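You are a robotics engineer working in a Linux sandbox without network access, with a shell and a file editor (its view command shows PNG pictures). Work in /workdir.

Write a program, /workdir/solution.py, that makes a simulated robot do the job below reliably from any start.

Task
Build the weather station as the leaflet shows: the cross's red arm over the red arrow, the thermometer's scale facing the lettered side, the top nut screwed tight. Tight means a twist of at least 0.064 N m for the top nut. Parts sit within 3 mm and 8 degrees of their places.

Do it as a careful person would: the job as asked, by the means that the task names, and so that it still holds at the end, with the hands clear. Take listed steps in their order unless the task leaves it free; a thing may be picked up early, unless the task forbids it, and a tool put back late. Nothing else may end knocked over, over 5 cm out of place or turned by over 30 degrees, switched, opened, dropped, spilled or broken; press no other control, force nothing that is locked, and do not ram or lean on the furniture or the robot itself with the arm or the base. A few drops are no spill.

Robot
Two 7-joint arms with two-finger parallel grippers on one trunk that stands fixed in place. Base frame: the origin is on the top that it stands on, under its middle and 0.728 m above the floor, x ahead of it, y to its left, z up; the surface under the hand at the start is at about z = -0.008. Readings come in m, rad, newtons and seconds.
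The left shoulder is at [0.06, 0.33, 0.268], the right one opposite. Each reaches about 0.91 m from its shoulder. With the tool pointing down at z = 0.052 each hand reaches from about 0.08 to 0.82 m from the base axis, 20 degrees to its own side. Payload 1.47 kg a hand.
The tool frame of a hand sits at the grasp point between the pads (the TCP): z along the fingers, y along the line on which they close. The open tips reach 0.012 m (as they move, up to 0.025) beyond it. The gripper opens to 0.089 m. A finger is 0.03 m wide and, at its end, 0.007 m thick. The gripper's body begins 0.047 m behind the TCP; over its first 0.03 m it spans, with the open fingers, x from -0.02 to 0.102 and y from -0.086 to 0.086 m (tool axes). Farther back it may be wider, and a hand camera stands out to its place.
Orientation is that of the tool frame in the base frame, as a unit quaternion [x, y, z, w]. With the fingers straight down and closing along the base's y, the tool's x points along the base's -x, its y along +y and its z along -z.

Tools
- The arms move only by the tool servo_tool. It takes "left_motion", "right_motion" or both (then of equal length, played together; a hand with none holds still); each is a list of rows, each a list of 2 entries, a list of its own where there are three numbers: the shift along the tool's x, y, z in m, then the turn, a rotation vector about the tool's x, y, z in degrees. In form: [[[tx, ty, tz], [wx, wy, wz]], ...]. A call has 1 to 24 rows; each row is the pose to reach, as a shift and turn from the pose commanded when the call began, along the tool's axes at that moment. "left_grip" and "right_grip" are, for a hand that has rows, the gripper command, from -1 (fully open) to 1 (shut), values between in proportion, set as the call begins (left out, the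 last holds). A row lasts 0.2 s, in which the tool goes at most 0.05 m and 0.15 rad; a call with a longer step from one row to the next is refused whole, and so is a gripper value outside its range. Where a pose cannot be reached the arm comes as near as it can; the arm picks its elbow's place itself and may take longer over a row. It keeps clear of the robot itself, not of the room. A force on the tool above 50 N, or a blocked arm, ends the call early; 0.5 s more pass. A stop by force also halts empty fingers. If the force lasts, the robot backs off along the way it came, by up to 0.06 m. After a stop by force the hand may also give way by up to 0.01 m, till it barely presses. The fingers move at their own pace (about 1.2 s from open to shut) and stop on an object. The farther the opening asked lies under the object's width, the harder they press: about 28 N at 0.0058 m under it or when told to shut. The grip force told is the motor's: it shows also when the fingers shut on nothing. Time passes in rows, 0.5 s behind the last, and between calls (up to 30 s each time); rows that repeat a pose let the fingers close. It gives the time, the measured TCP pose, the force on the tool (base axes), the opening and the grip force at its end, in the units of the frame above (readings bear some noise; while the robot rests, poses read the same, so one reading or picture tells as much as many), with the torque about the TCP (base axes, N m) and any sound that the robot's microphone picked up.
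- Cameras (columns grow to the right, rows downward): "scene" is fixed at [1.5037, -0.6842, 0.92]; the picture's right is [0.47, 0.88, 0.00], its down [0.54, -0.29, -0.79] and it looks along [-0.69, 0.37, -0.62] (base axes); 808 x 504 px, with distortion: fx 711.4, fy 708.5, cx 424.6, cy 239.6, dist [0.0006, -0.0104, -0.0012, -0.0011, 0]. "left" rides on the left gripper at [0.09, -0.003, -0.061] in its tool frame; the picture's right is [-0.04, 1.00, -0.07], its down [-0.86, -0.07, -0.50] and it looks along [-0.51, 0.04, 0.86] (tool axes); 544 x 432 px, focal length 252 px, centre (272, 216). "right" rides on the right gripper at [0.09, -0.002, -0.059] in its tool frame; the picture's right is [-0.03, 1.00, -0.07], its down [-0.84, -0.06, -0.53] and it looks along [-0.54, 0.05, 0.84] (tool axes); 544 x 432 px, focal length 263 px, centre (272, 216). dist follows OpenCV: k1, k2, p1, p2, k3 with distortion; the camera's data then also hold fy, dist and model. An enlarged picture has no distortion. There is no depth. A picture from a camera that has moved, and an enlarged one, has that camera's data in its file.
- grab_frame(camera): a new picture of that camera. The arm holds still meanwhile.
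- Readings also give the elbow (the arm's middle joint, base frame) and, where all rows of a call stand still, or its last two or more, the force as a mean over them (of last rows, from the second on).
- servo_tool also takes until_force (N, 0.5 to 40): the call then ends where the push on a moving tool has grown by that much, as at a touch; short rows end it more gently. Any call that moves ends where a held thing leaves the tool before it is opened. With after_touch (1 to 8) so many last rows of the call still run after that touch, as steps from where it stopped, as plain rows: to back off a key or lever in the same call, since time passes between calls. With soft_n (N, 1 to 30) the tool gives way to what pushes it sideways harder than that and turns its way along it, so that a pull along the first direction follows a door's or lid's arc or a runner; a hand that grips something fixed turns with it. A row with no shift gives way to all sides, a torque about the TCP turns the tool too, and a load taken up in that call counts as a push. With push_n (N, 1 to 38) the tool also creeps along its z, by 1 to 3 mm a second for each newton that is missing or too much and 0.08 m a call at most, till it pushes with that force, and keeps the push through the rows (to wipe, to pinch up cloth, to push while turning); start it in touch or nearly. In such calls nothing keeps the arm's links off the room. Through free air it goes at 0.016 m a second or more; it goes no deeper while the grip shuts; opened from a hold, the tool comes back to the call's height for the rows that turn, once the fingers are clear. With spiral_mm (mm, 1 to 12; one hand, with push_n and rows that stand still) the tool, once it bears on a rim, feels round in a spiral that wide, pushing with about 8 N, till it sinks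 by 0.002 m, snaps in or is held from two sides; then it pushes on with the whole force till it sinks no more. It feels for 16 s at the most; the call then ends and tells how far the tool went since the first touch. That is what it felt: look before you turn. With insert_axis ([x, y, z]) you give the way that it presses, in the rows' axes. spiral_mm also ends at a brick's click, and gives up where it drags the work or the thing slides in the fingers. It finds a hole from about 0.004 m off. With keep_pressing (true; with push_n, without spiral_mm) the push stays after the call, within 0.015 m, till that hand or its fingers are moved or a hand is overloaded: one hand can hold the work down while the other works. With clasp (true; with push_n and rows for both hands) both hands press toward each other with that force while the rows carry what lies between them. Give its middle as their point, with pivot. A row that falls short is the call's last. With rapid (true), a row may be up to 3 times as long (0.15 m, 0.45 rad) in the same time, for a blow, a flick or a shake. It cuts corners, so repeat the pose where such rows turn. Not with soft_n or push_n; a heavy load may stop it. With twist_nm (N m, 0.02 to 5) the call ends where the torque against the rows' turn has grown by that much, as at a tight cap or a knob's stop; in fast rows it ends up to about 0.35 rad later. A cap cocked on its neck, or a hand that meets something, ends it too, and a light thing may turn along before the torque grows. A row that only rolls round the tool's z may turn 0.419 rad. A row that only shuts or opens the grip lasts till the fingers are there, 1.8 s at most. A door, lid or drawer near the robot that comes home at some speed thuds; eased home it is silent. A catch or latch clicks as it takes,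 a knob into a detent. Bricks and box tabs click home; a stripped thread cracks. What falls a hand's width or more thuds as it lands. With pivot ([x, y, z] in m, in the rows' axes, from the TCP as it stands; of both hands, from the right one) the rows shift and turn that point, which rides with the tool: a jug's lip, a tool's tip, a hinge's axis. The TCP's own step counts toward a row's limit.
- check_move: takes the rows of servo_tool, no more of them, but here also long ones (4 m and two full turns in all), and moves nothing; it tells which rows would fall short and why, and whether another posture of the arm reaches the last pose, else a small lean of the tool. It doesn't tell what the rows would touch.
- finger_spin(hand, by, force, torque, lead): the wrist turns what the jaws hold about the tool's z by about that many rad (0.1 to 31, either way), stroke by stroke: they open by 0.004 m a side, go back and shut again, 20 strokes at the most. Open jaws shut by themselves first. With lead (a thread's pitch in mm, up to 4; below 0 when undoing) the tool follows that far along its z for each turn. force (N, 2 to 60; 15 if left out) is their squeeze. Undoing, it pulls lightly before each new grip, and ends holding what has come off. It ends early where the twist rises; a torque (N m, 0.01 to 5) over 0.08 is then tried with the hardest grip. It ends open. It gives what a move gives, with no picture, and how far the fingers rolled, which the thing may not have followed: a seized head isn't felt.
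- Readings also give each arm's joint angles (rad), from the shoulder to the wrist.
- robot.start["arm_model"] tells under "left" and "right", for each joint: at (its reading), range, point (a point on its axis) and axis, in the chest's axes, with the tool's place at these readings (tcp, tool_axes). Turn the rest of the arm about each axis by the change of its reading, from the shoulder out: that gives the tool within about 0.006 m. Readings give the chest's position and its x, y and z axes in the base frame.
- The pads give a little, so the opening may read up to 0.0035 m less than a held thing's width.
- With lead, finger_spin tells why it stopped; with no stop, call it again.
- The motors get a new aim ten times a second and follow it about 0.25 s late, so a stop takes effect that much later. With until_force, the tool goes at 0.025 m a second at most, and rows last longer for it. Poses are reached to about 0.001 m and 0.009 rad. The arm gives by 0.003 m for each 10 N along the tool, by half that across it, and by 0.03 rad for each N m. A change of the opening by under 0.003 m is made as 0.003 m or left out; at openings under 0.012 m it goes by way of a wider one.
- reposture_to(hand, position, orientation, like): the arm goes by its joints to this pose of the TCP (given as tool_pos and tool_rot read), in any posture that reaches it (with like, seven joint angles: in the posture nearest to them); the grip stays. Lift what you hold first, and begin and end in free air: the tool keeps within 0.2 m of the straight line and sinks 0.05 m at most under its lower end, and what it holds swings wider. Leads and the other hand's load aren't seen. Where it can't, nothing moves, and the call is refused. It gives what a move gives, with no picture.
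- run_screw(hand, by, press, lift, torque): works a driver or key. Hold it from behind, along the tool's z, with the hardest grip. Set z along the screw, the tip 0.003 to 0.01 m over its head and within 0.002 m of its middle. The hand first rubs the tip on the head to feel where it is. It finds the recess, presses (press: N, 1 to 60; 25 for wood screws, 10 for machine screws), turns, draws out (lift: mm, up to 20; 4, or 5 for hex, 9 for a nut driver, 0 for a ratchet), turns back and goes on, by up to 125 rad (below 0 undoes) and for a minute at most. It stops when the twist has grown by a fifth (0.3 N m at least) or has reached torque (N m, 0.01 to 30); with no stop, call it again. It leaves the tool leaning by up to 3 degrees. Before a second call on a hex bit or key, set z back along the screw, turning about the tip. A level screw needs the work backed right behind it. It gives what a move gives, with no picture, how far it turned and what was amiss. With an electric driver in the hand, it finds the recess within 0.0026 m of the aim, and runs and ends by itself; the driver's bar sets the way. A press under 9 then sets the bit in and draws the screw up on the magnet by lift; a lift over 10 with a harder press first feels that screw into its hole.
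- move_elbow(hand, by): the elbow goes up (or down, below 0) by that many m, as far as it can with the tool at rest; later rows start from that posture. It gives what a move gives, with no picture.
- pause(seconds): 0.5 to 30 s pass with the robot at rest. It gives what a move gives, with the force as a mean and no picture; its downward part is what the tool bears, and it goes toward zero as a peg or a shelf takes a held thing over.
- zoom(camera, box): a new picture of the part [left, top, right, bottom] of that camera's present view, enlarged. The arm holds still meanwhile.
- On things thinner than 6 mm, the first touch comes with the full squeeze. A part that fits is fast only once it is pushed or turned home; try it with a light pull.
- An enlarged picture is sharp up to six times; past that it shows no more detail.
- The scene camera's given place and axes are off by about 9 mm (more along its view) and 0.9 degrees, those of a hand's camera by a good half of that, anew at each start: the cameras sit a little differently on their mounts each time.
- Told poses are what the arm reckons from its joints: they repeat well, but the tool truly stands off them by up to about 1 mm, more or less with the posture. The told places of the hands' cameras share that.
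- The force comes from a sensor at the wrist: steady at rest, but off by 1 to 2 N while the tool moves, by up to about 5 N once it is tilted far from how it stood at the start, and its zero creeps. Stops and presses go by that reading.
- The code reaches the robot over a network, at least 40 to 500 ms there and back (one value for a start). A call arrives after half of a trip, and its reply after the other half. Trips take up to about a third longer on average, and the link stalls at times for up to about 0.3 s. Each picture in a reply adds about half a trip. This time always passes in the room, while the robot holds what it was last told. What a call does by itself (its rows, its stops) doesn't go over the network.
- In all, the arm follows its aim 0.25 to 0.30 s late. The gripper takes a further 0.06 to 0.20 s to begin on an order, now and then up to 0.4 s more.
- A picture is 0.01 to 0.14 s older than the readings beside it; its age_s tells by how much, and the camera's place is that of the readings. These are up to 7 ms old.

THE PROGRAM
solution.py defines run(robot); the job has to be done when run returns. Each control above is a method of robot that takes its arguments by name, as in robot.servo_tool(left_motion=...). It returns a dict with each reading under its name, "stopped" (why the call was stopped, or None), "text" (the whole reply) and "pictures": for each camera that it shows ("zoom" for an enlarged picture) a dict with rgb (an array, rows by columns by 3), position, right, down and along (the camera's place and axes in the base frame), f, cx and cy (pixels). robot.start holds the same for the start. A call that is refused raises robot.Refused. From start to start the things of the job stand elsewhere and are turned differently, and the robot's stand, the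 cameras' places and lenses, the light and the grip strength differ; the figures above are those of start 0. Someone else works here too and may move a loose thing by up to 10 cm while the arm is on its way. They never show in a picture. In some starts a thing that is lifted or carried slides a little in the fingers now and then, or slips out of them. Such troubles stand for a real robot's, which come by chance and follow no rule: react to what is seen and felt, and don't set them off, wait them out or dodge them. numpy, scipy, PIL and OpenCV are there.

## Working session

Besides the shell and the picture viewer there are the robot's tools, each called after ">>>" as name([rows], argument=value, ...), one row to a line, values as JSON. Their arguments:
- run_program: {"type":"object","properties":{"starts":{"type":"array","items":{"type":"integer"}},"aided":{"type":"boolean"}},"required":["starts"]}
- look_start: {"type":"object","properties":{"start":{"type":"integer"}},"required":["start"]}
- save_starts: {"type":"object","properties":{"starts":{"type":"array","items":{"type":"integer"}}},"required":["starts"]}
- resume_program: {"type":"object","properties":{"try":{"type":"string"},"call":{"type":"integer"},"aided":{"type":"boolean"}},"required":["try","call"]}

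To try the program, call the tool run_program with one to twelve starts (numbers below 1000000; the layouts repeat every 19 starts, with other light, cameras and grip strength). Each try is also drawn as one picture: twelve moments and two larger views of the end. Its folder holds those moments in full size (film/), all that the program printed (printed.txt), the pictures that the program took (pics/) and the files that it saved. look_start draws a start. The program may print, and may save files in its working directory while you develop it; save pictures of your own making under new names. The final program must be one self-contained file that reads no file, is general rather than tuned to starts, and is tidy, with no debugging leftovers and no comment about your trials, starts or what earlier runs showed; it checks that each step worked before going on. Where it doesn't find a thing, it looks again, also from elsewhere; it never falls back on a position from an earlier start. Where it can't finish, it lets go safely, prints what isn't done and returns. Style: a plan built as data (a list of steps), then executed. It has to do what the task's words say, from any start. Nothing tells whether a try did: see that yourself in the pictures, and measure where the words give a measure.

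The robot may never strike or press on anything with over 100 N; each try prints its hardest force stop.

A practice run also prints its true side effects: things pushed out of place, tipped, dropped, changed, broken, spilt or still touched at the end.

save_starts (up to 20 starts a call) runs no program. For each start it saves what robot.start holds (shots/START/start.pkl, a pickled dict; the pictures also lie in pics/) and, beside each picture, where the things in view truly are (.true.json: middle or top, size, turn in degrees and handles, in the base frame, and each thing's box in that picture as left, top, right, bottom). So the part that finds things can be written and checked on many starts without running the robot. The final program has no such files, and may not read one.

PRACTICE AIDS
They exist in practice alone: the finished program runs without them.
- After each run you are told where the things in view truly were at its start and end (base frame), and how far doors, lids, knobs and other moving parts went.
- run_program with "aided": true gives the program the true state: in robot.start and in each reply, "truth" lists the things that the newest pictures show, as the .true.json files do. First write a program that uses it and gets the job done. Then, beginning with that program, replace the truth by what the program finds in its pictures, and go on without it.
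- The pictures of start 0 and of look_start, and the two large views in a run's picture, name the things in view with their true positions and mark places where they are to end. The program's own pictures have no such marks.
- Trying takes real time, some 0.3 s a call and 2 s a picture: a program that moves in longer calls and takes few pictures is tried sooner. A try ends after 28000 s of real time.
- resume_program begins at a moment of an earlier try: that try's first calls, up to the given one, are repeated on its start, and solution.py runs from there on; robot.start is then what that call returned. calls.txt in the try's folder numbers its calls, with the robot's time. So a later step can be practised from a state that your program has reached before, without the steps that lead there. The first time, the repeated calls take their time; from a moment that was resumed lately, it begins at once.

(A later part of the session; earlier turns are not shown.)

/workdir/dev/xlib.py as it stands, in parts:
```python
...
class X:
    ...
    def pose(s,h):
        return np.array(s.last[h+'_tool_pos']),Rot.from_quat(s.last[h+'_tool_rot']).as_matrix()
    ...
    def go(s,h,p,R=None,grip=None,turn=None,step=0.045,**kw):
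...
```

```bash
cd /workdir
cat dev/cal.py dev/cal1.py dev/mont.py; sed -n 1,32p dev/all.txt; cat shots/0/pics/*scene.true.json | head -c 1500
```

```text
import pickle,numpy as np,cv2,sys
from scipy.spatial.transform import Rotation as Rot
from scipy.optimize import least_squares
from scipy.ndimage import map_coordinates,gaussian_filter1d
from PIL import Image
def camR(p):
    R=np.stack([p['right'],p['down'],p['along']],1); u,_,vt=np.linalg.svd(R); return u@vt
def corr(p,c):
    R=camR(p); return np.array(p['position'])+R@c[:3], R@Rot.from_rotvec(c[3:6]).as_matrix()
def proj(p,c,P):
    o,R=corr(p,c); q=(P-o)@R
    f=p['f']*(1+(c[6] if len(c)>6 else 0))
    return np.stack([p['cx']+f*q[...,0]/q[...,2],p['cy']+f*q[...,1]/q[...,2]],-1)
def unproj(p,c,uv,z):
    o,R=corr(p,c); uv=np.array(uv,float); d=np.stack([(uv[...,0]-p['cx'])/p['f'],(uv[...,1]-p['cy'])/p['f'],np.ones(uv.shape[:-1])],-1)@R.T
    return o+d*((z-o[2])/d[...,2])[...,None]
def ortho(p,c,o,ex,ey,w,h,res):
    X,Y=np.meshgrid(np.arange(-w/2,w/2,res),np.arange(h/2,-h/2,-res))
    uv=proj(p,c,np.array(o)+X[...,None]*np.array(ex)+Y[...,None]*np.array(ey)).astype(np.float32)
    return cv2.remap(p['rgb'],uv[...,0]-.5,uv[...,1]-.5,cv2.INTER_CUBIC)
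def poly(V,n):
    V=np.array(V,float);P=[];T=[]
    for a,b in zip(V,np.roll(V,-1,0)):
        t=np.linspace(.15,.85,n)[:,None]; P.append(a+(b-a)*t);T.append(np.tile((b-a)/np.linalg.norm(b-a),(n,1)))
    return np.vstack(P),np.vstack(T)
def rect(x,y,w,h,n): return poly([[x-w/2,y-h/2,0],[x+w/2,y-h/2,0],[x+w/2,y+h/2,0],[x-w/2,y+h/2,0]],n)
def circ(x,y,r,n,z=0):
    a=np.arange(n)*2*np.pi/n
    return np.stack([x+r*np.cos(a),y+r*np.sin(a),0*a+z],1),np.stack([-np.sin(a),np.cos(a),0*a],1)
def rz(a): return Rot.from_rotvec([0,0,a]).as_matrix()
def search(p,c,P,T,rng):
    uv=proj(p,c,P); t=proj(p,c,P+T*1e-4)-uv; t/=np.linalg.norm(t,axis=1)[:,None]; n=np.stack([t[:,1],-t[:,0]],1)
    s=np.arange(-rng-2,rng+2.01,.5)
    pts=uv[:,None]+n[:,None]*s[None,:,None]
    im=p['rgb'].astype(np.float32)
    pr=0
    for k in(-1,0,1):
        q=(pts+k*t[:,None]-.5).astype(np.float32); pr=pr+cv2.remap(im,q[...,0],q[...,1],cv2.INTER_LINEAR)/3
    g=np.linalg.norm(gaussian_filter1d(pr,1.5,axis=1,order=1),axis=2)
    gg=g[:,4:-4]; i=gg.argmax(1)+4; r=np.arange(len(i))
    a,b,cc=g[r,i-1],g[r,i],g[r,i+1]; off=s[i]+.25*(a-cc)/np.minimum(a-2*b+cc,-1e-6)
    H,W=im.shape[:2]
    ok=(b>1.5)&(b>=a)&(b>=cc)&(pts[:,0].min(1)>1)&(pts[:,-1].min(1)>1)&(pts[:,:,0].max(1)<W-1)&(pts[:,:,1].max(1)<H-1)
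    return uv+n*off[:,None],n,ok
import sys; sys.path.insert(0,'/workdir/dev')
from cal import *
def model(d):
    parts=[rect(0,0,.28+d[0],.09+d[1],14),circ(d[2],0,d[3],30),rect(0,0,d[4],d[4],6),rect(d[5],0,d[6],d[7],6),poly([[-d[8],d[9],0],[d[8],d[9],0],[0,d[10],0]],6)]
    return np.vstack([p[0] for p in parts]),np.vstack([p[1] for p in parts])
D0=np.array([0,0,-.105,.021,.0132,.105,.0315,.0095,.01,.02,.042])
def init(L,b):
    # blob centroids of arrow + holes
    obs=[]
    for l in L:
        p=l['pic'];R=rz(b[3]);res=.0005
        im=ortho(p,np.zeros(6),b[:3],R[:,0],R[:,1],.32,.12,res).astype(np.float32)
        g=im[...,1]-im[...,0]
        T=np.zeros((200,580),np.float32);T[10:190,10:570]=1
        cv2.circle(T,(290-210,100),42,0.3,-1);T[87:113,277:303]=0;T[91:109,469:531]=0;cv2.fillPoly(T,[np.array([[270,60],[310,60],[290,16]])],-2)
        m=cv2.matchTemplate(g,T,cv2.TM_CCOEFF_NORMED);_,v,_,loc=cv2.minMaxLoc(m)
        off=np.array([(loc[0]-30)*res,-(loc[1]-20)*res,0])
        for q in([-.05,0,0],[.05,0,0]):
            obs.append((p,np.array(q),proj(p,np.zeros(6),b[:3]+R@(off+q))))
    def f(x): return np.concatenate([proj(p,x[:6],x[6:9]+rz(x[9])@q)-uv for p,q,uv in obs]+[x[:3]/.005,x[3:6]/.01])
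    return least_squares(f,np.r_[np.zeros(6),b],x_scale=.001,loss='soft_l1').x
def calib(L,b,free=True,ff=False,verbose=True):
    x=init([l for l in L if 'basez' not in l['tag']],b)
    x=np.r_[x[:6],0,x[6:],D0]
    for rng in(.003,.002,.0015,.0015):
        P,T=model(x[11:]);R=rz(x[10]);obs=[]
        for l in L:
            p=l['pic'];d=np.linalg.norm(p['position']-x[7:10]);s=p['f']/d
            uv,n,ok=search(p,x[:7],x[7:10]+P@R.T,T@R.T,max(2,int(rng*s)))
            obs.append((p,uv,n,ok,1/max(1,s/2500)))
        def f(x,split=False):
            P,_=model(x[11:]);W=x[7:10]+P@rz(x[10]).T
            r=[(((proj(p,x[:7],W)-uv)*n).sum(1)*w)[ok] for p,uv,n,ok,w in obs]
            if split: return r
            return np.concatenate(r+[(x[11:]-D0)*(10 if free else 1e5),[x[6]*(1 if ff else 1e5)]])
        x=least_squares(f,x,x_scale=.001,loss='cauchy',f_scale=.5).x
    if verbose:
        print('cam',np.round(x[:3]*1e3,2),np.round(np.degrees(x[3:6]),2),'f',round(x[6],4),'base',np.round(x[7:10]*1e3,2),round(np.degrees(x[10]),2));print(np.round(x[11:]*1e3,2))
        print([round(float(np.median(abs(r))),2) for r in f(x,True)])
    return x
if __name__=='__main__':
    L=[l for l in pickle.load(open('/workdir/runs/005_start16/log.pkl','rb')) if l['tag'].startswith('base')]
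    b=np.array([.508,-.006,.028,np.radians(91)])
    x=calib(L,b); np.save('/workdir/dev/cal16r.npy',x)
    calib(L,b,ff=True)
    F=[l for l in L if 'basez' not in l['tag']]
    calib(F,b)
    D0[:]=x[11:]
    for idx in([0,2,4,6],[1,4,7],[0,7],[2,6,9],[3,5,8,10]):
        calib([F[i] for i in idx],b,free=False)
import sys,pickle,re,numpy as np,cv2
from PIL import Image
def mont(ims,out,cols=4,w=None,labels=None):
    w=w or ims[0].shape[1]; h=int(w*432/544)
    rows=(len(ims)+cols-1)//cols
    m=np.zeros((rows*h,cols*w,3),np.uint8)
    for k,i in enumerate(ims):
        s=min(w/i.shape[1],h/i.shape[0]); j=cv2.resize(i,None,fx=s,fy=s,interpolation=cv2.INTER_AREA if s<1 else cv2.INTER_CUBIC)[:h,:w].copy()
        if labels: cv2.putText(j,labels[k],(3,14),0,0.45,(255,0,255),1)
        m[(k//cols)*h:(k//cols)*h+j.shape[0],(k%cols)*w:(k%cols)*w+j.shape[1]]=j
    Image.fromarray(m).save(out)
if __name__=='__main__':
    L=[l for l in pickle.load(open(sys.argv[1],'rb')) if re.search(sys.argv[2],l['tag'])]
    mont([l['pic']['rgb'] for l in L],'/workdir/dev/v.png',int(sys.argv[3]) if len(sys.argv)>3 else 4,int(sys.argv[4]) if len(sys.argv)>4 else None,[l['tag'] for l in L])
0 [0.3854, 0.0699, 0.2889] [0.0, 1.0, 0.0, 0.0] [0.3799, -0.264, 0.3422] [0.001, 1.0, 0.0, 0.0] [ 1.5037 -0.6842  0.92  ] 711.4 [0.06, 0.33, 0.0] [0.0, 0.0001, 0.2679]
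    mast [0.3, -0.055, 0.08] [0.024, 0.024, 0.15] -178.0 0 
    direction cross [0.16, -0.079, 0.009] [0.122, 0.122, 0.016] -135.0 0 
    spacer [0.447, -0.205, 0.009] [0.018, 0.018, 0.016] 130.0 0 
    wind vane [0.27, -0.307, 0.014] [0.133, 0.024, 0.026] 173.0 0 
    spacer [0.697, -0.17, 0.009] [0.018, 0.018, 0.016] -159.0 0 
    wind cup rotor [0.897, -0.17, 0.015] [0.106, 0.118, 0.028] -44.0 0 
    rain tube [0.599, 0.026, 0.038] [0.04, 0.04, 0.075] 50.0 0 
    rain funnel [0.769, -0.042, 0.016] [0.055, 0.052, 0.031] 95.0 0 
    thermometer [0.689, 0.009, 0.05] [0.03, 0.008, 0.09] -169.0 0 
    top nut [0.751, 0.063, 0.009] [0.026, 0.026, 0.016] -95.0 0 
    leaflet [0.48, 0.171, 0.125] [0.42, 0.193, 0.265] 9.0 0 
    weather station base [0.512, -0.111, 0.015] [0.28, 0.09, 0.028] 9.0 0 
    grey work board [0.515, -0.131, 0.006] [0.8, 0.32, 0.029] 9.0 0 
1 [0.4577, -0.0683, 0.2266] [0.001, 1.0, 0.0, 0.0] [0.3536, -0.5411, 0.3226] [0.0, 1.0, 0.0, 0.0] [ 0.9474 -0.8377  0.9843] 606.5 [0.06, 0.33, 0.0] [0.0, 0.0001, 0.268]
    mast [0.4, -0.563, 0.081] [0.024, 0.024, 0.15] -100.0 0 
    direction cross [0.376, -0.703, 0.01] [0.122, 0.122, 0.016] -112.0 0 
    spacer [0.501, -0.54, 0.01] [0.018, 0.018, 0.016] 14.0 0 
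    wind vane [0.63, -0.64, 0.015] [0.133, 0.024, 0.026] 67.0 0 
    spacer [0.648, -0.301, 0.01] [0.018, 0.018, 0.016] 79.0 0 
    wind cup rotor [0.674, 0.008, 0.016] [0.106, 0.118, 0.028] -10.0 0 
    rain tube [0.452, 0.084, 0.031] [0.04, 0.04, 0.075] -63.0 0 
    rain funnel [0.438, -0.022, 0.018] [0.055, 0.052, 0.031] 75.0 0 
    thermometer [0.418, -0.169, 0.051] [0.03, 0.008, 0.09] -93.0 0 
    top nut [0.654, -0.118, 0.01] [0.026, 0.026, 0.016] -143.0 0 
    leaflet [0.229, -0.285, 0.126] [0.42, 0.193, 0.265] 85.0 0 
    weather station base [0.499, -0.368, 0.016] [0.28, 0.09, 0.028] 87.0 0 
    grey work board [0.519, -0.369, 0.008] [0.8, 0.32, 0.029] 87.0 0 
    orange t-shirt [0.314, 0.233, 0.004] None None None {'name': 'orange t-shirt', 'centre': [0.314, 0.233, 0.004], 'corners': [[0.417, 0.331, -0.005], [0.226, 0.337, 0.012], [0.222, 0.142, 0.011], [0.399, 0.131, -0.001]], 'top_z': 0.026, 'own_corners': [[0.292, 0.344, 0.007], [0.367, 0.339, 0.001], [0.382, 0.26, 0.002], [0.253, 0.265, 0.004]], 'lies_open': 0.28, 'neck': [0.315, 0.344, 0.002], 'box': [448, 67, 556, 132]}
2 [0.4276, 0.1763, 0.2816] [0.001, 1.0, 0.0, 0.0] [0.3289, -0.2131, 0.3551] [0.0, 1.0, 0.0, 0.0] [ 0.646  -0.8372  0.8465] 609.2 [0.06, 0.33, 0.0] [-0.0, 0.0001, 0.2681]
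    mast [0.358, -0.297, 0.083] [0.024, 0.024, 0.15] 160.0 0 
    direction cross [0.289, -0.435, 0.011] [0.122, 0.122, 0.016] 100.0 0 
{"time_s": 0.0, "things": [{"name": "mast", "centre": [0.3, -0.055, 0.08], "size": [0.024, 0.024, 0.15], "yaw": -178.0, "tilt": 0, "foot_top_z": [0.005, 0.155], "box": [408, 133, 418, 188]}, {"name": "direction cross", "centre": [0.16, -0.079, 0.009], "size": [0.122, 0.122, 0.016], "yaw": -135.0, "tilt": 0, "foot_top_z": [0.001, 0.017], "box": [353, 152, 402, 179]}, {"name": "spacer", "centre": [0.447, -0.205, 0.009], "size": [0.018, 0.018, 0.016], "yaw": 130.0, "tilt": 0, "foot_top_z": [0.001, 0.017], "box": [377, 238, 385, 250]}, {"name": "wind vane", "centre": [0.27, -0.307, 0.014], "size": [0.133, 0.024, 0.026], "yaw": 173.0, "tilt": 0, "foot_top_z": [0.001, 0.027], "box": [296, 196, 312, 233]}, {"name": "spacer", "centre": [0.697, -0.17, 0.009], "size": [0.018, 0.018, 0.016], "yaw": -159.0, "tilt": 0, "foot_top_z": [0.001, 0.017], "box": [453, 307, 463, 319]}, {"name": "wind cup rotor", "centre": [0.897, -0.17, 0.015], "size": [0.106, 0.118, 0.028], "yaw": -44.0, "tilt": 0, "foot_top_z": [0.001, 0.029], "box": [489, 354, 559, 413]}, {"name": "rain tube", "centre": [0.599, 0.026, 0.038], "size": [0.04, 0.04, 0.075], "yaw": 50.0, "tilt": 0, "foot_top_z": [0.001, 0.076], "box": [506, 220, 529, 262]}, {"name": "rain funnel", "centre": [0.769, -0.042, 0.016], "size": [0.055, 0.052, 0.031], "yaw": 95.0, "tilt": 0, "foot_top_z": [0.001, 0.032], "box": [523, 296, 554, 324]}, {"name": "thermometer", "centre": [0.689, 0.009, 0.05], "size": [0.03, 0.008, 0.09], "yaw": -169.0, "tilt
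```

View /workdir/dev/m0.png

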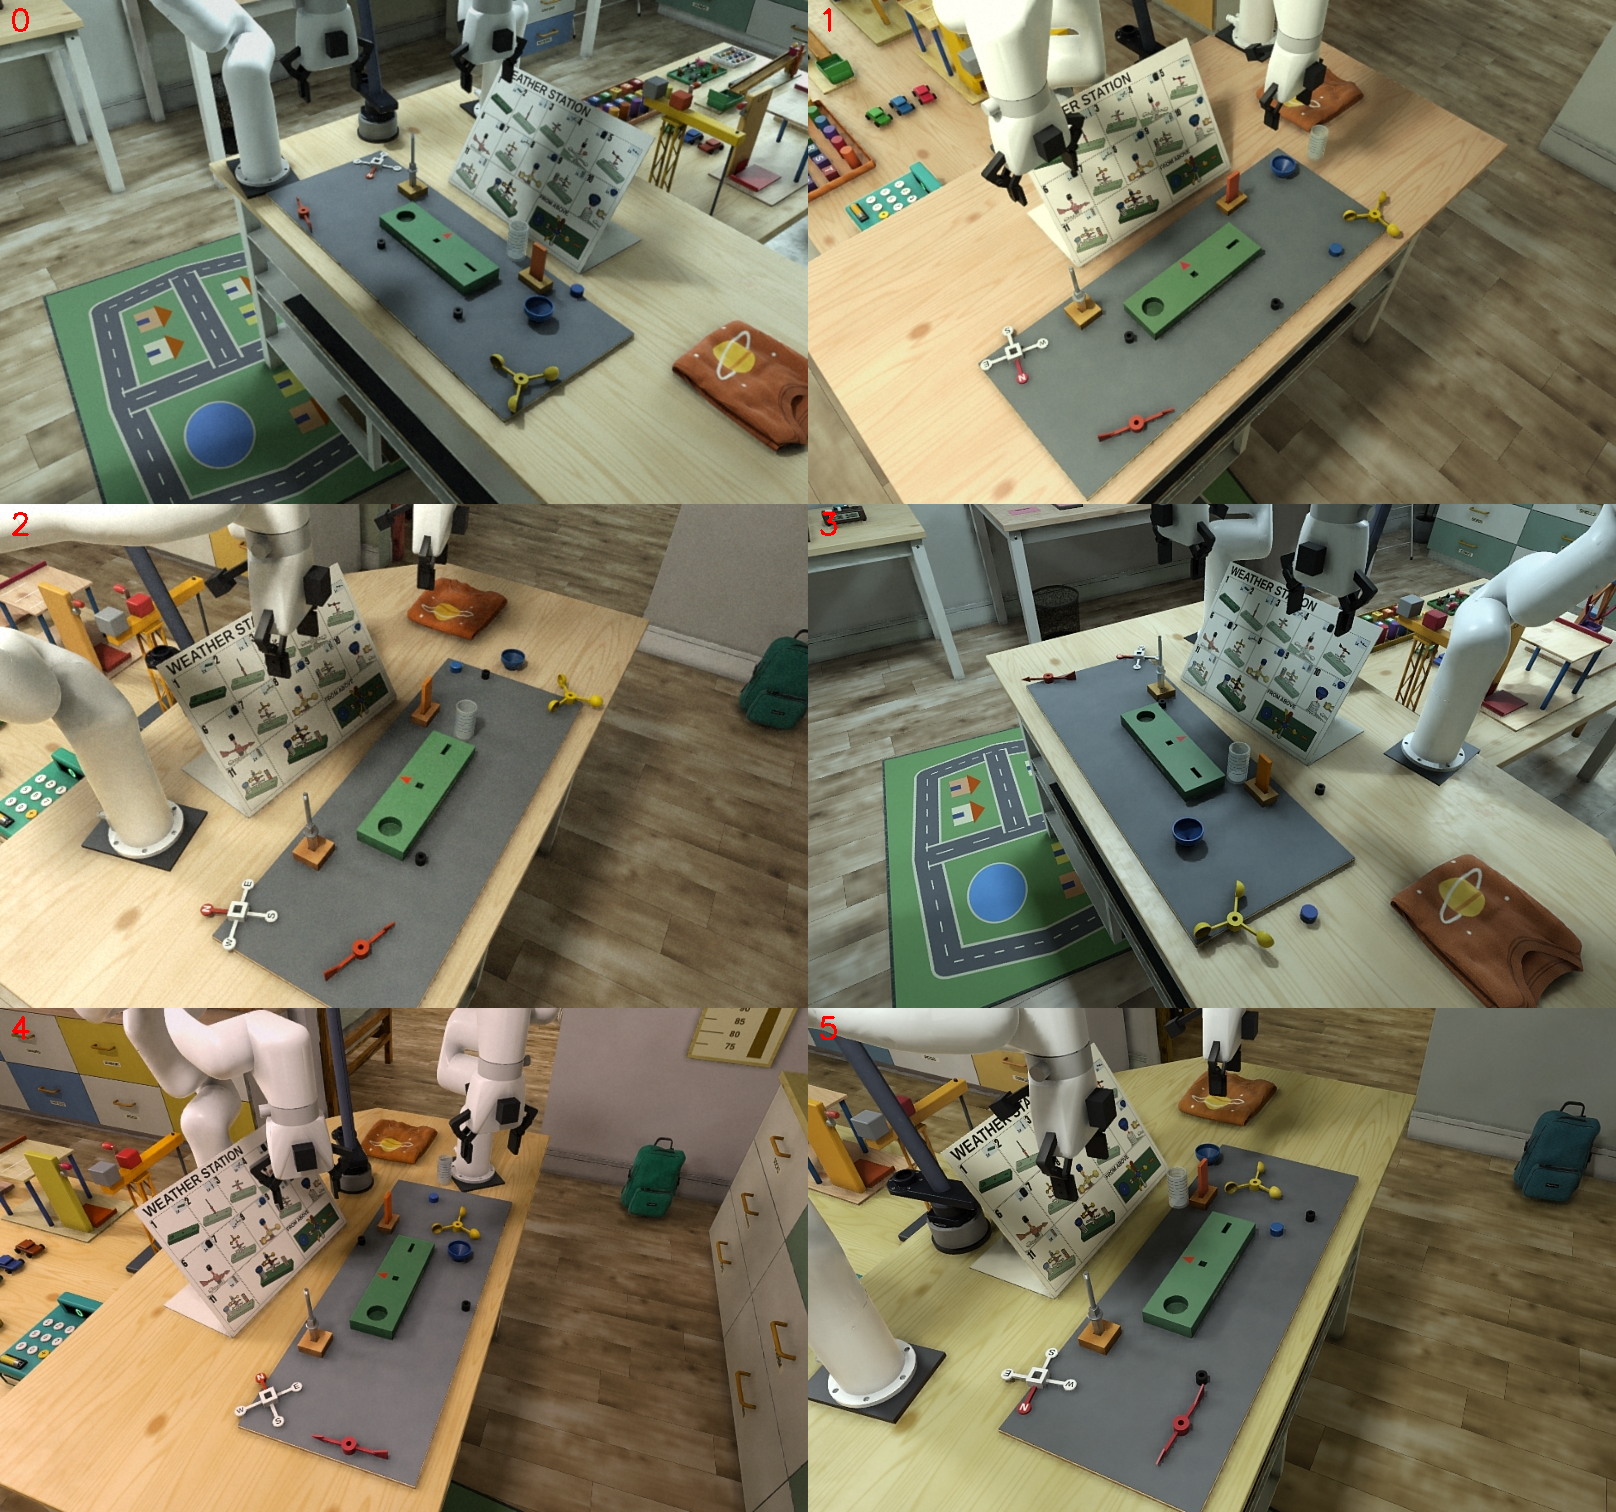

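View /workdir/dev/parts.png

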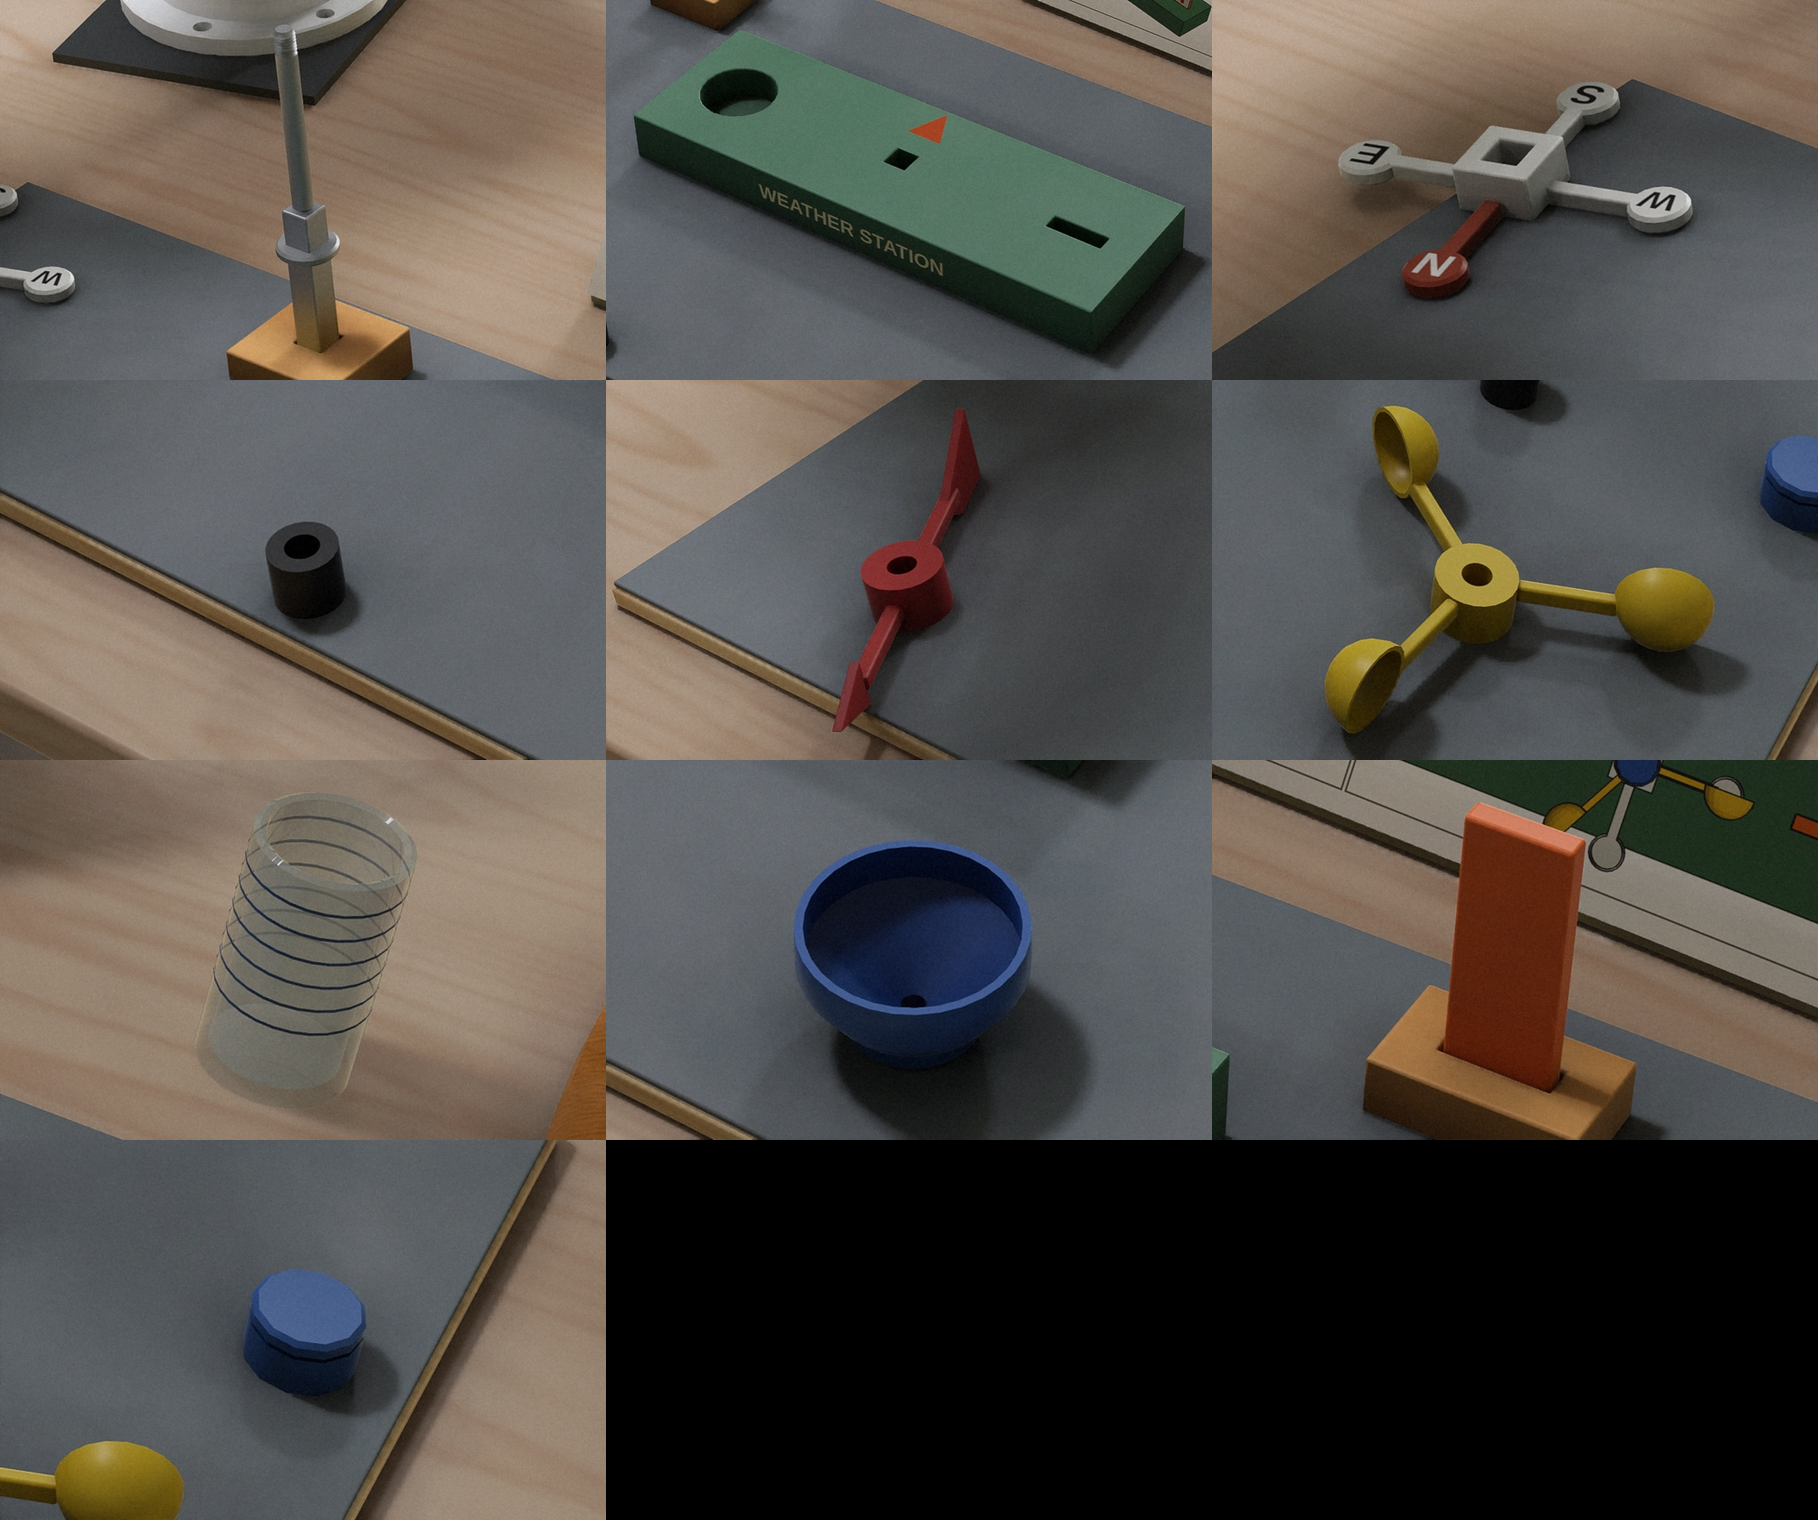

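```bash
cd /workdir && python3 - <<'E'
import pickle,numpy as np,os
for s in sorted(map(int,os.listdir('shots')))[:26]:
    st=pickle.load(open(f'shots/{s}/start.pkl','rb')); p=st['pictures']['scene']
    print(s,p.get('model'),np.round(p['position'],2),p['f'],p.get('fy'),p['cx'],p['cy'],p.get('dist'),p['rgb'].shape[:2],[st['pictures'][h]['rgb'].shape[:2] for h in('left','right')][0],st['pictures']['left']['f'],st['pictures']['left'].get('dist'), st['left_tool_pos'][2],st['right_tool_pos'][2])
print(st.keys()); print(st['arm_model'])
L=pickle.load(open('runs/006_start16/log.pkl','rb'))
for l in L:
    if l['cam']=='scene': print({k:v for k,v in l['pic'].items() if k!='rgb'}); break
print({k:v for k,v in pickle.load(open(f'shots/16/start.pkl','rb'))['pictures']['scene'].items() if k!='rgb'})
E
cat > solution.py <<'E'
import sys,io,contextlib; sys.path.insert(0,'/workdir/dev')
from xlib import *
def run(robot):
  with open('out.txt','w') as f, contextlib.redirect_stdout(f):
    x=X(robot); rec={'start':robot.start,'tiles':[]}
    for h,s in(('left',1),('right',-1)):
        p,R=x.pose(h); x.go(h,[p[0],p[1],0.42]); x.go(h,[0.33,s*0.46,0.42])
    for c in('scene','left','right'):
        r=robot.grab_frame(camera=c); rec[c]=r
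    H,W=rec['scene']['pictures']['scene']['rgb'].shape[:2]
    for i in range(3):
        for j in range(3):
            box=[max(0,j*W//3-6),max(0,i*H//3-4),min(W,(j+1)*W//3+6),min(H,(i+1)*H//3+4)]
            rec['tiles'].append((box,robot.zoom(camera='scene',box=box)['pictures']['zoom']))
    pickle.dump(rec,open('survey.pkl','wb'))
E
```

```text
0 radial [ 1.5  -0.68  0.92] 711.4 708.5 424.6 239.6 [ 0.0006 -0.0104 -0.0012 -0.0011  0.    ] (504, 808) (432, 544) 252.3 None 0.2889 0.3422
1 radial [ 0.95 -0.84  0.98] 606.5 606.2 388.5 243.9 [ 0.0046 -0.0156 -0.0014 -0.0013  0.    ] (504, 808) (432, 544) 248.3 None 0.2266 0.3226
2 radial [ 0.65 -0.84  0.85] 609.2 608.8 394.7 258.3 [-0.0337  0.0028  0.0007  0.0006  0.    ] (504, 808) (432, 544) 240.9 None 0.2816 0.3551
3 radial [1.02 0.62 0.71] 520.7 519.7 382.1 257.9 [-0.0042 -0.0098 -0.0009  0.0012  0.    ] (504, 808) (432, 544) 241.6 None 0.3445 0.3383
4 radial [ 1.19 -0.26  0.79] 520.7 521.7 407.5 250.9 [-0.0272  0.0134 -0.0014 -0.0013  0.    ] (504, 808) (432, 544) 234.3 None 0.2982 0.2765
5 radial [ 0.74 -0.72  0.78] 620.4 620.2 414.4 249.1 [ 0.0037 -0.0026 -0.0001  0.0005  0.    ] (504, 808) (432, 544) 252.8 None 0.2466 0.3035
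6 radial [ 0.93 -0.74  0.76] 653.9 652.4 409.3 255.2 [-0.0302  0.0133 -0.0008  0.0015  0.    ] (504, 808) (432, 544) 227.5 None 0.3003 0.2781
7 radial [0.82 0.54 0.9 ] 532.8 533.7 418.7 250.9 [-0.0042 -0.0095  0.0007  0.0008  0.    ] (504, 808) (432, 544) 214.4 None 0.2963 0.2767
8 radial [1.01 0.63 0.84] 591.7 590.4 395.8 247.9 [ 0.0243 -0.011   0.0008  0.0009  0.    ] (504, 808) (432, 544) 252.6 None 0.3158 0.2649
9 radial [ 1.03 -0.96  1.21] 668.2 667.0 391.1 258.4 [-0.0069 -0.0073 -0.0004 -0.0005  0.    ] (504, 808) (432, 544) 225.9 None 0.2241 0.3037
10 radial [ 1.2  -0.73  0.8 ] 579.4 579.6 403.7 256.4 [-0.0318  0.0183 -0.0028  0.002   0.    ] (504, 808) (432, 544) 240.4 None 0.3391 0.316
11 radial [1.24 0.42 0.73] 589.0 589.1 410.3 249.8 [-0.0119 -0.0113 -0.0001 -0.0001  0.    ] (504, 808) (432, 544) 215.9 None 0.3327 0.2162
12 radial [0.91 0.16 0.91] 561.8 562.6 410.9 253.2 [-0.0281 -0.0189 -0.0002 -0.0003  0.    ] (504, 808) (432, 544) 235.7 None 0.3485 0.2818
13 radial [ 0.98 -0.63  0.7 ] 683.0 681.6 424.8 246.1 [-0.0353  0.0183 -0.0003  0.0011  0.    ] (504, 808) (432, 544) 230.4 None 0.2814 0.3205
14 radial [1.06 0.37 0.72] 605.1 606.1 397.9 246.6 [ 0.0213 -0.0092 -0.0005  0.0002  0.    ] (504, 808) (432, 544) 255.8 None 0.2261 0.28
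15 radial [1.28 0.34 0.75] 670.2 669.4 402.9 251.0 [ 0.0166 -0.0084  0.0009  0.0013  0.    ] (504, 808) (432, 544) 240.7 None 0.3381 0.2162
16 radial [ 0.86 -0.69  0.7 ] 538.1 539.4 394.1 252.2 [-0.0107  0.0036  0.0008  0.0004  0.    ] (504, 808) (432, 544) 254.6 None 0.258 0.2958
17 radial [ 1.12 -0.88  0.74] 697.4 697.1 392.7 262.5 [-0.0035 -0.0039  0.0006 -0.0001  0.    ] (504, 808) (432, 544) 246.8 None 0.2903 0.2841
18 radial [1.07 0.57 0.83] 697.4 697.7 412.6 248.1 [-0.0336 -0.0052 -0.0003  0.0001  0.    ] (504, 808) (432, 544) 261.3 None 0.2926 0.2922
19 radial [ 1.25 -0.61  1.18] 663.8 663.0 408.2 253.0 [0.0162 0.01   0.0009 0.0008 0.    ] (504, 808) (432, 544) 260.0 None 0.3443 0.3426
20 radial [ 0.87 -0.95  0.94] 561.9 563.7 389.6 260.4 [ 0.0362 -0.0076  0.001   0.0009  0.    ] (504, 808) (432, 544) 212.8 None 0.3493 0.2469
37 radial [ 1.16 -0.64  0.69] 711.4 714.1 422.0 255.6 [-0.03    0.006  -0.0007 -0.0002  0.    ] (504, 808) (432, 544) 232.4 None 0.3118 0.2961
38 radial [ 1.38 -0.66  1.04] 676.9 676.9 409.8 248.8 [ 0.0348 -0.0132 -0.0001  0.0012  0.    ] (504, 808) (432, 544) 212.9 None 0.2719 0.3497
56 radial [ 1.05 -0.66  0.76] 648.2 647.6 396.6 248.7 [-0.0175 -0.0093  0.0011 -0.0003  0.    ] (504, 808) (432, 544) 213.0 None 0.26 0.2718
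1000 radial [1.02 0.26 0.76] 582.1 582.2 399.3 252.1 [-0.0038 -0.0006  0.0012  0.0007  0.    ] (504, 808) (432, 544) 252.4 None 0.3206 0.2985
1001 radial [0.76 0.7  0.83] 459.5 459.0 402.4 254.1 [ 0.0126 -0.0019  0.0009  0.001   0.    ] (504, 808) (432, 544) 238.6 None 0.3388 0.3198
dict_keys(['stopped', 'text', 'time', 'left_tool_pos', 'left_tool_rot', 'left_ft_force', 'left_ft_torque', 'left_grip_width', 'left_gripper_force', 'left_joint angles', 'left_elbow', 'right_tool_pos', 'right_tool_rot', 'right_ft_force', 'right_ft_torque', 'right_grip_width', 'right_gripper_force', 'right_joint angles', 'right_elbow', 'chest position', 'chest axes', 'pictures', 'arm_model'])
{'left': {'at': [0.56618, -0.56147, -0.27733, 2.21395, -0.14696, 1.47219, -2.79724], 'range': [[-3.05433, 3.05433], [-2.02458, 2.05949], [-3.05433, 3.05433], [-0.05236, 3.15905], [-3.05433, 3.05433], [-1.65806, 3.10669], [-3.05433, 3.05433]], 'point': [[0.06, 0.33, 0.0], [0.06, 0.33, 0.0], [-0.0717, 0.4137, 0.2481], [-0.0279, 0.4029, 0.2749], [0.3039, 0.296, 0.3177], [0.3039, 0.296, 0.3177], [0.3755, 0.2703, 0.2207]], 'axis': [[0.0, 0.0, -1.0], [0.5364, 0.844, 0.0], [0.4493, -0.2856, -0.8465], [0.3204, 0.936, -0.1457], [-0.9368, 0.3359, 0.0979], [0.3375, 0.9413, 0.0001], [-0.0005, 0.0001, 1.0]], 'slides': [False, False, False, False, False, False, False], 'tcp': [0.3755, 0.2703, 0.0709], 'tool_axes': [[-1.0, -0.0001, -0.0005], [-0.0001, 1.0, -0.0001], [0.0005, -0.0001, -1.0]]}, 'right': {'at': [0.72728, -0.24243, -0.06213, 2.03087, -0.01466, 1.3528, -2.47104], 'range': [[-3.05433, 3.05433], [-2.02458, 2.05949], [-3.05433, 3.05433], [-0.05236, 3.15905], [-3.05433, 3.05433], [-1.65806, 3.10669], [-3.05433, 3.05433]], 'point': [[0.06, -0.33, 0.0], [0.06, -0.33, 0.0], [0.0074, -0.3768, 0.2845], [0.0476, -0.3454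, 0.297], [0.3235, -0.1282, 0.2986], [0.3235, -0.1282, 0.2986], [0.383, -0.0809, 0.2016]], 'axis': [[0.0, 0.0, 1.0], [-0.6649, 0.747, 0.0], [-0.1794, -0.1597, 0.9707], [-0.6185, 0.7856, 0.0149], [0.7651, 0.6065, -0.2163], [-0.6211, 0.7837, 0.0005], [-0.0004, 0.0004, -1.0]], 'slides': [False, False, False, False, False, False, False], 'tcp': [0.383, -0.0809, 0.0518], 'tool_axes': [[-1.0, 0.0005, 0.0004], [0.0005, 1.0, 0.0004], [-0.0004, 0.0004, -1.0]]}}
{'position': array([ 0.862 , -0.6882,  0.704 ]), 'right': array([0.8532, 0.5215, 0.    ]), 'down': array([ 0.3327, -0.5443, -0.7701]), 'along': array([-0.4016,  0.6571, -0.6379]), 'f': 2069.4, 'cx': 296.4, 'cy': 190.7, 'age_s': 0.087}
{'position': array([ 0.862 , -0.6882,  0.704 ]), 'right': array([0.8532, 0.5215, 0.    ]), 'down': array([ 0.3327, -0.5443, -0.7701]), 'along': array([-0.4016,  0.6571, -0.6379]), 'f': 538.1, 'cx': 394.1, 'cy': 252.2, 'fy': 539.4, 'dist': array([-0.0107,  0.0036,  0.0008,  0.0004,  0.    ]), 'model': 'radial', 'age_s': 0.07}
```

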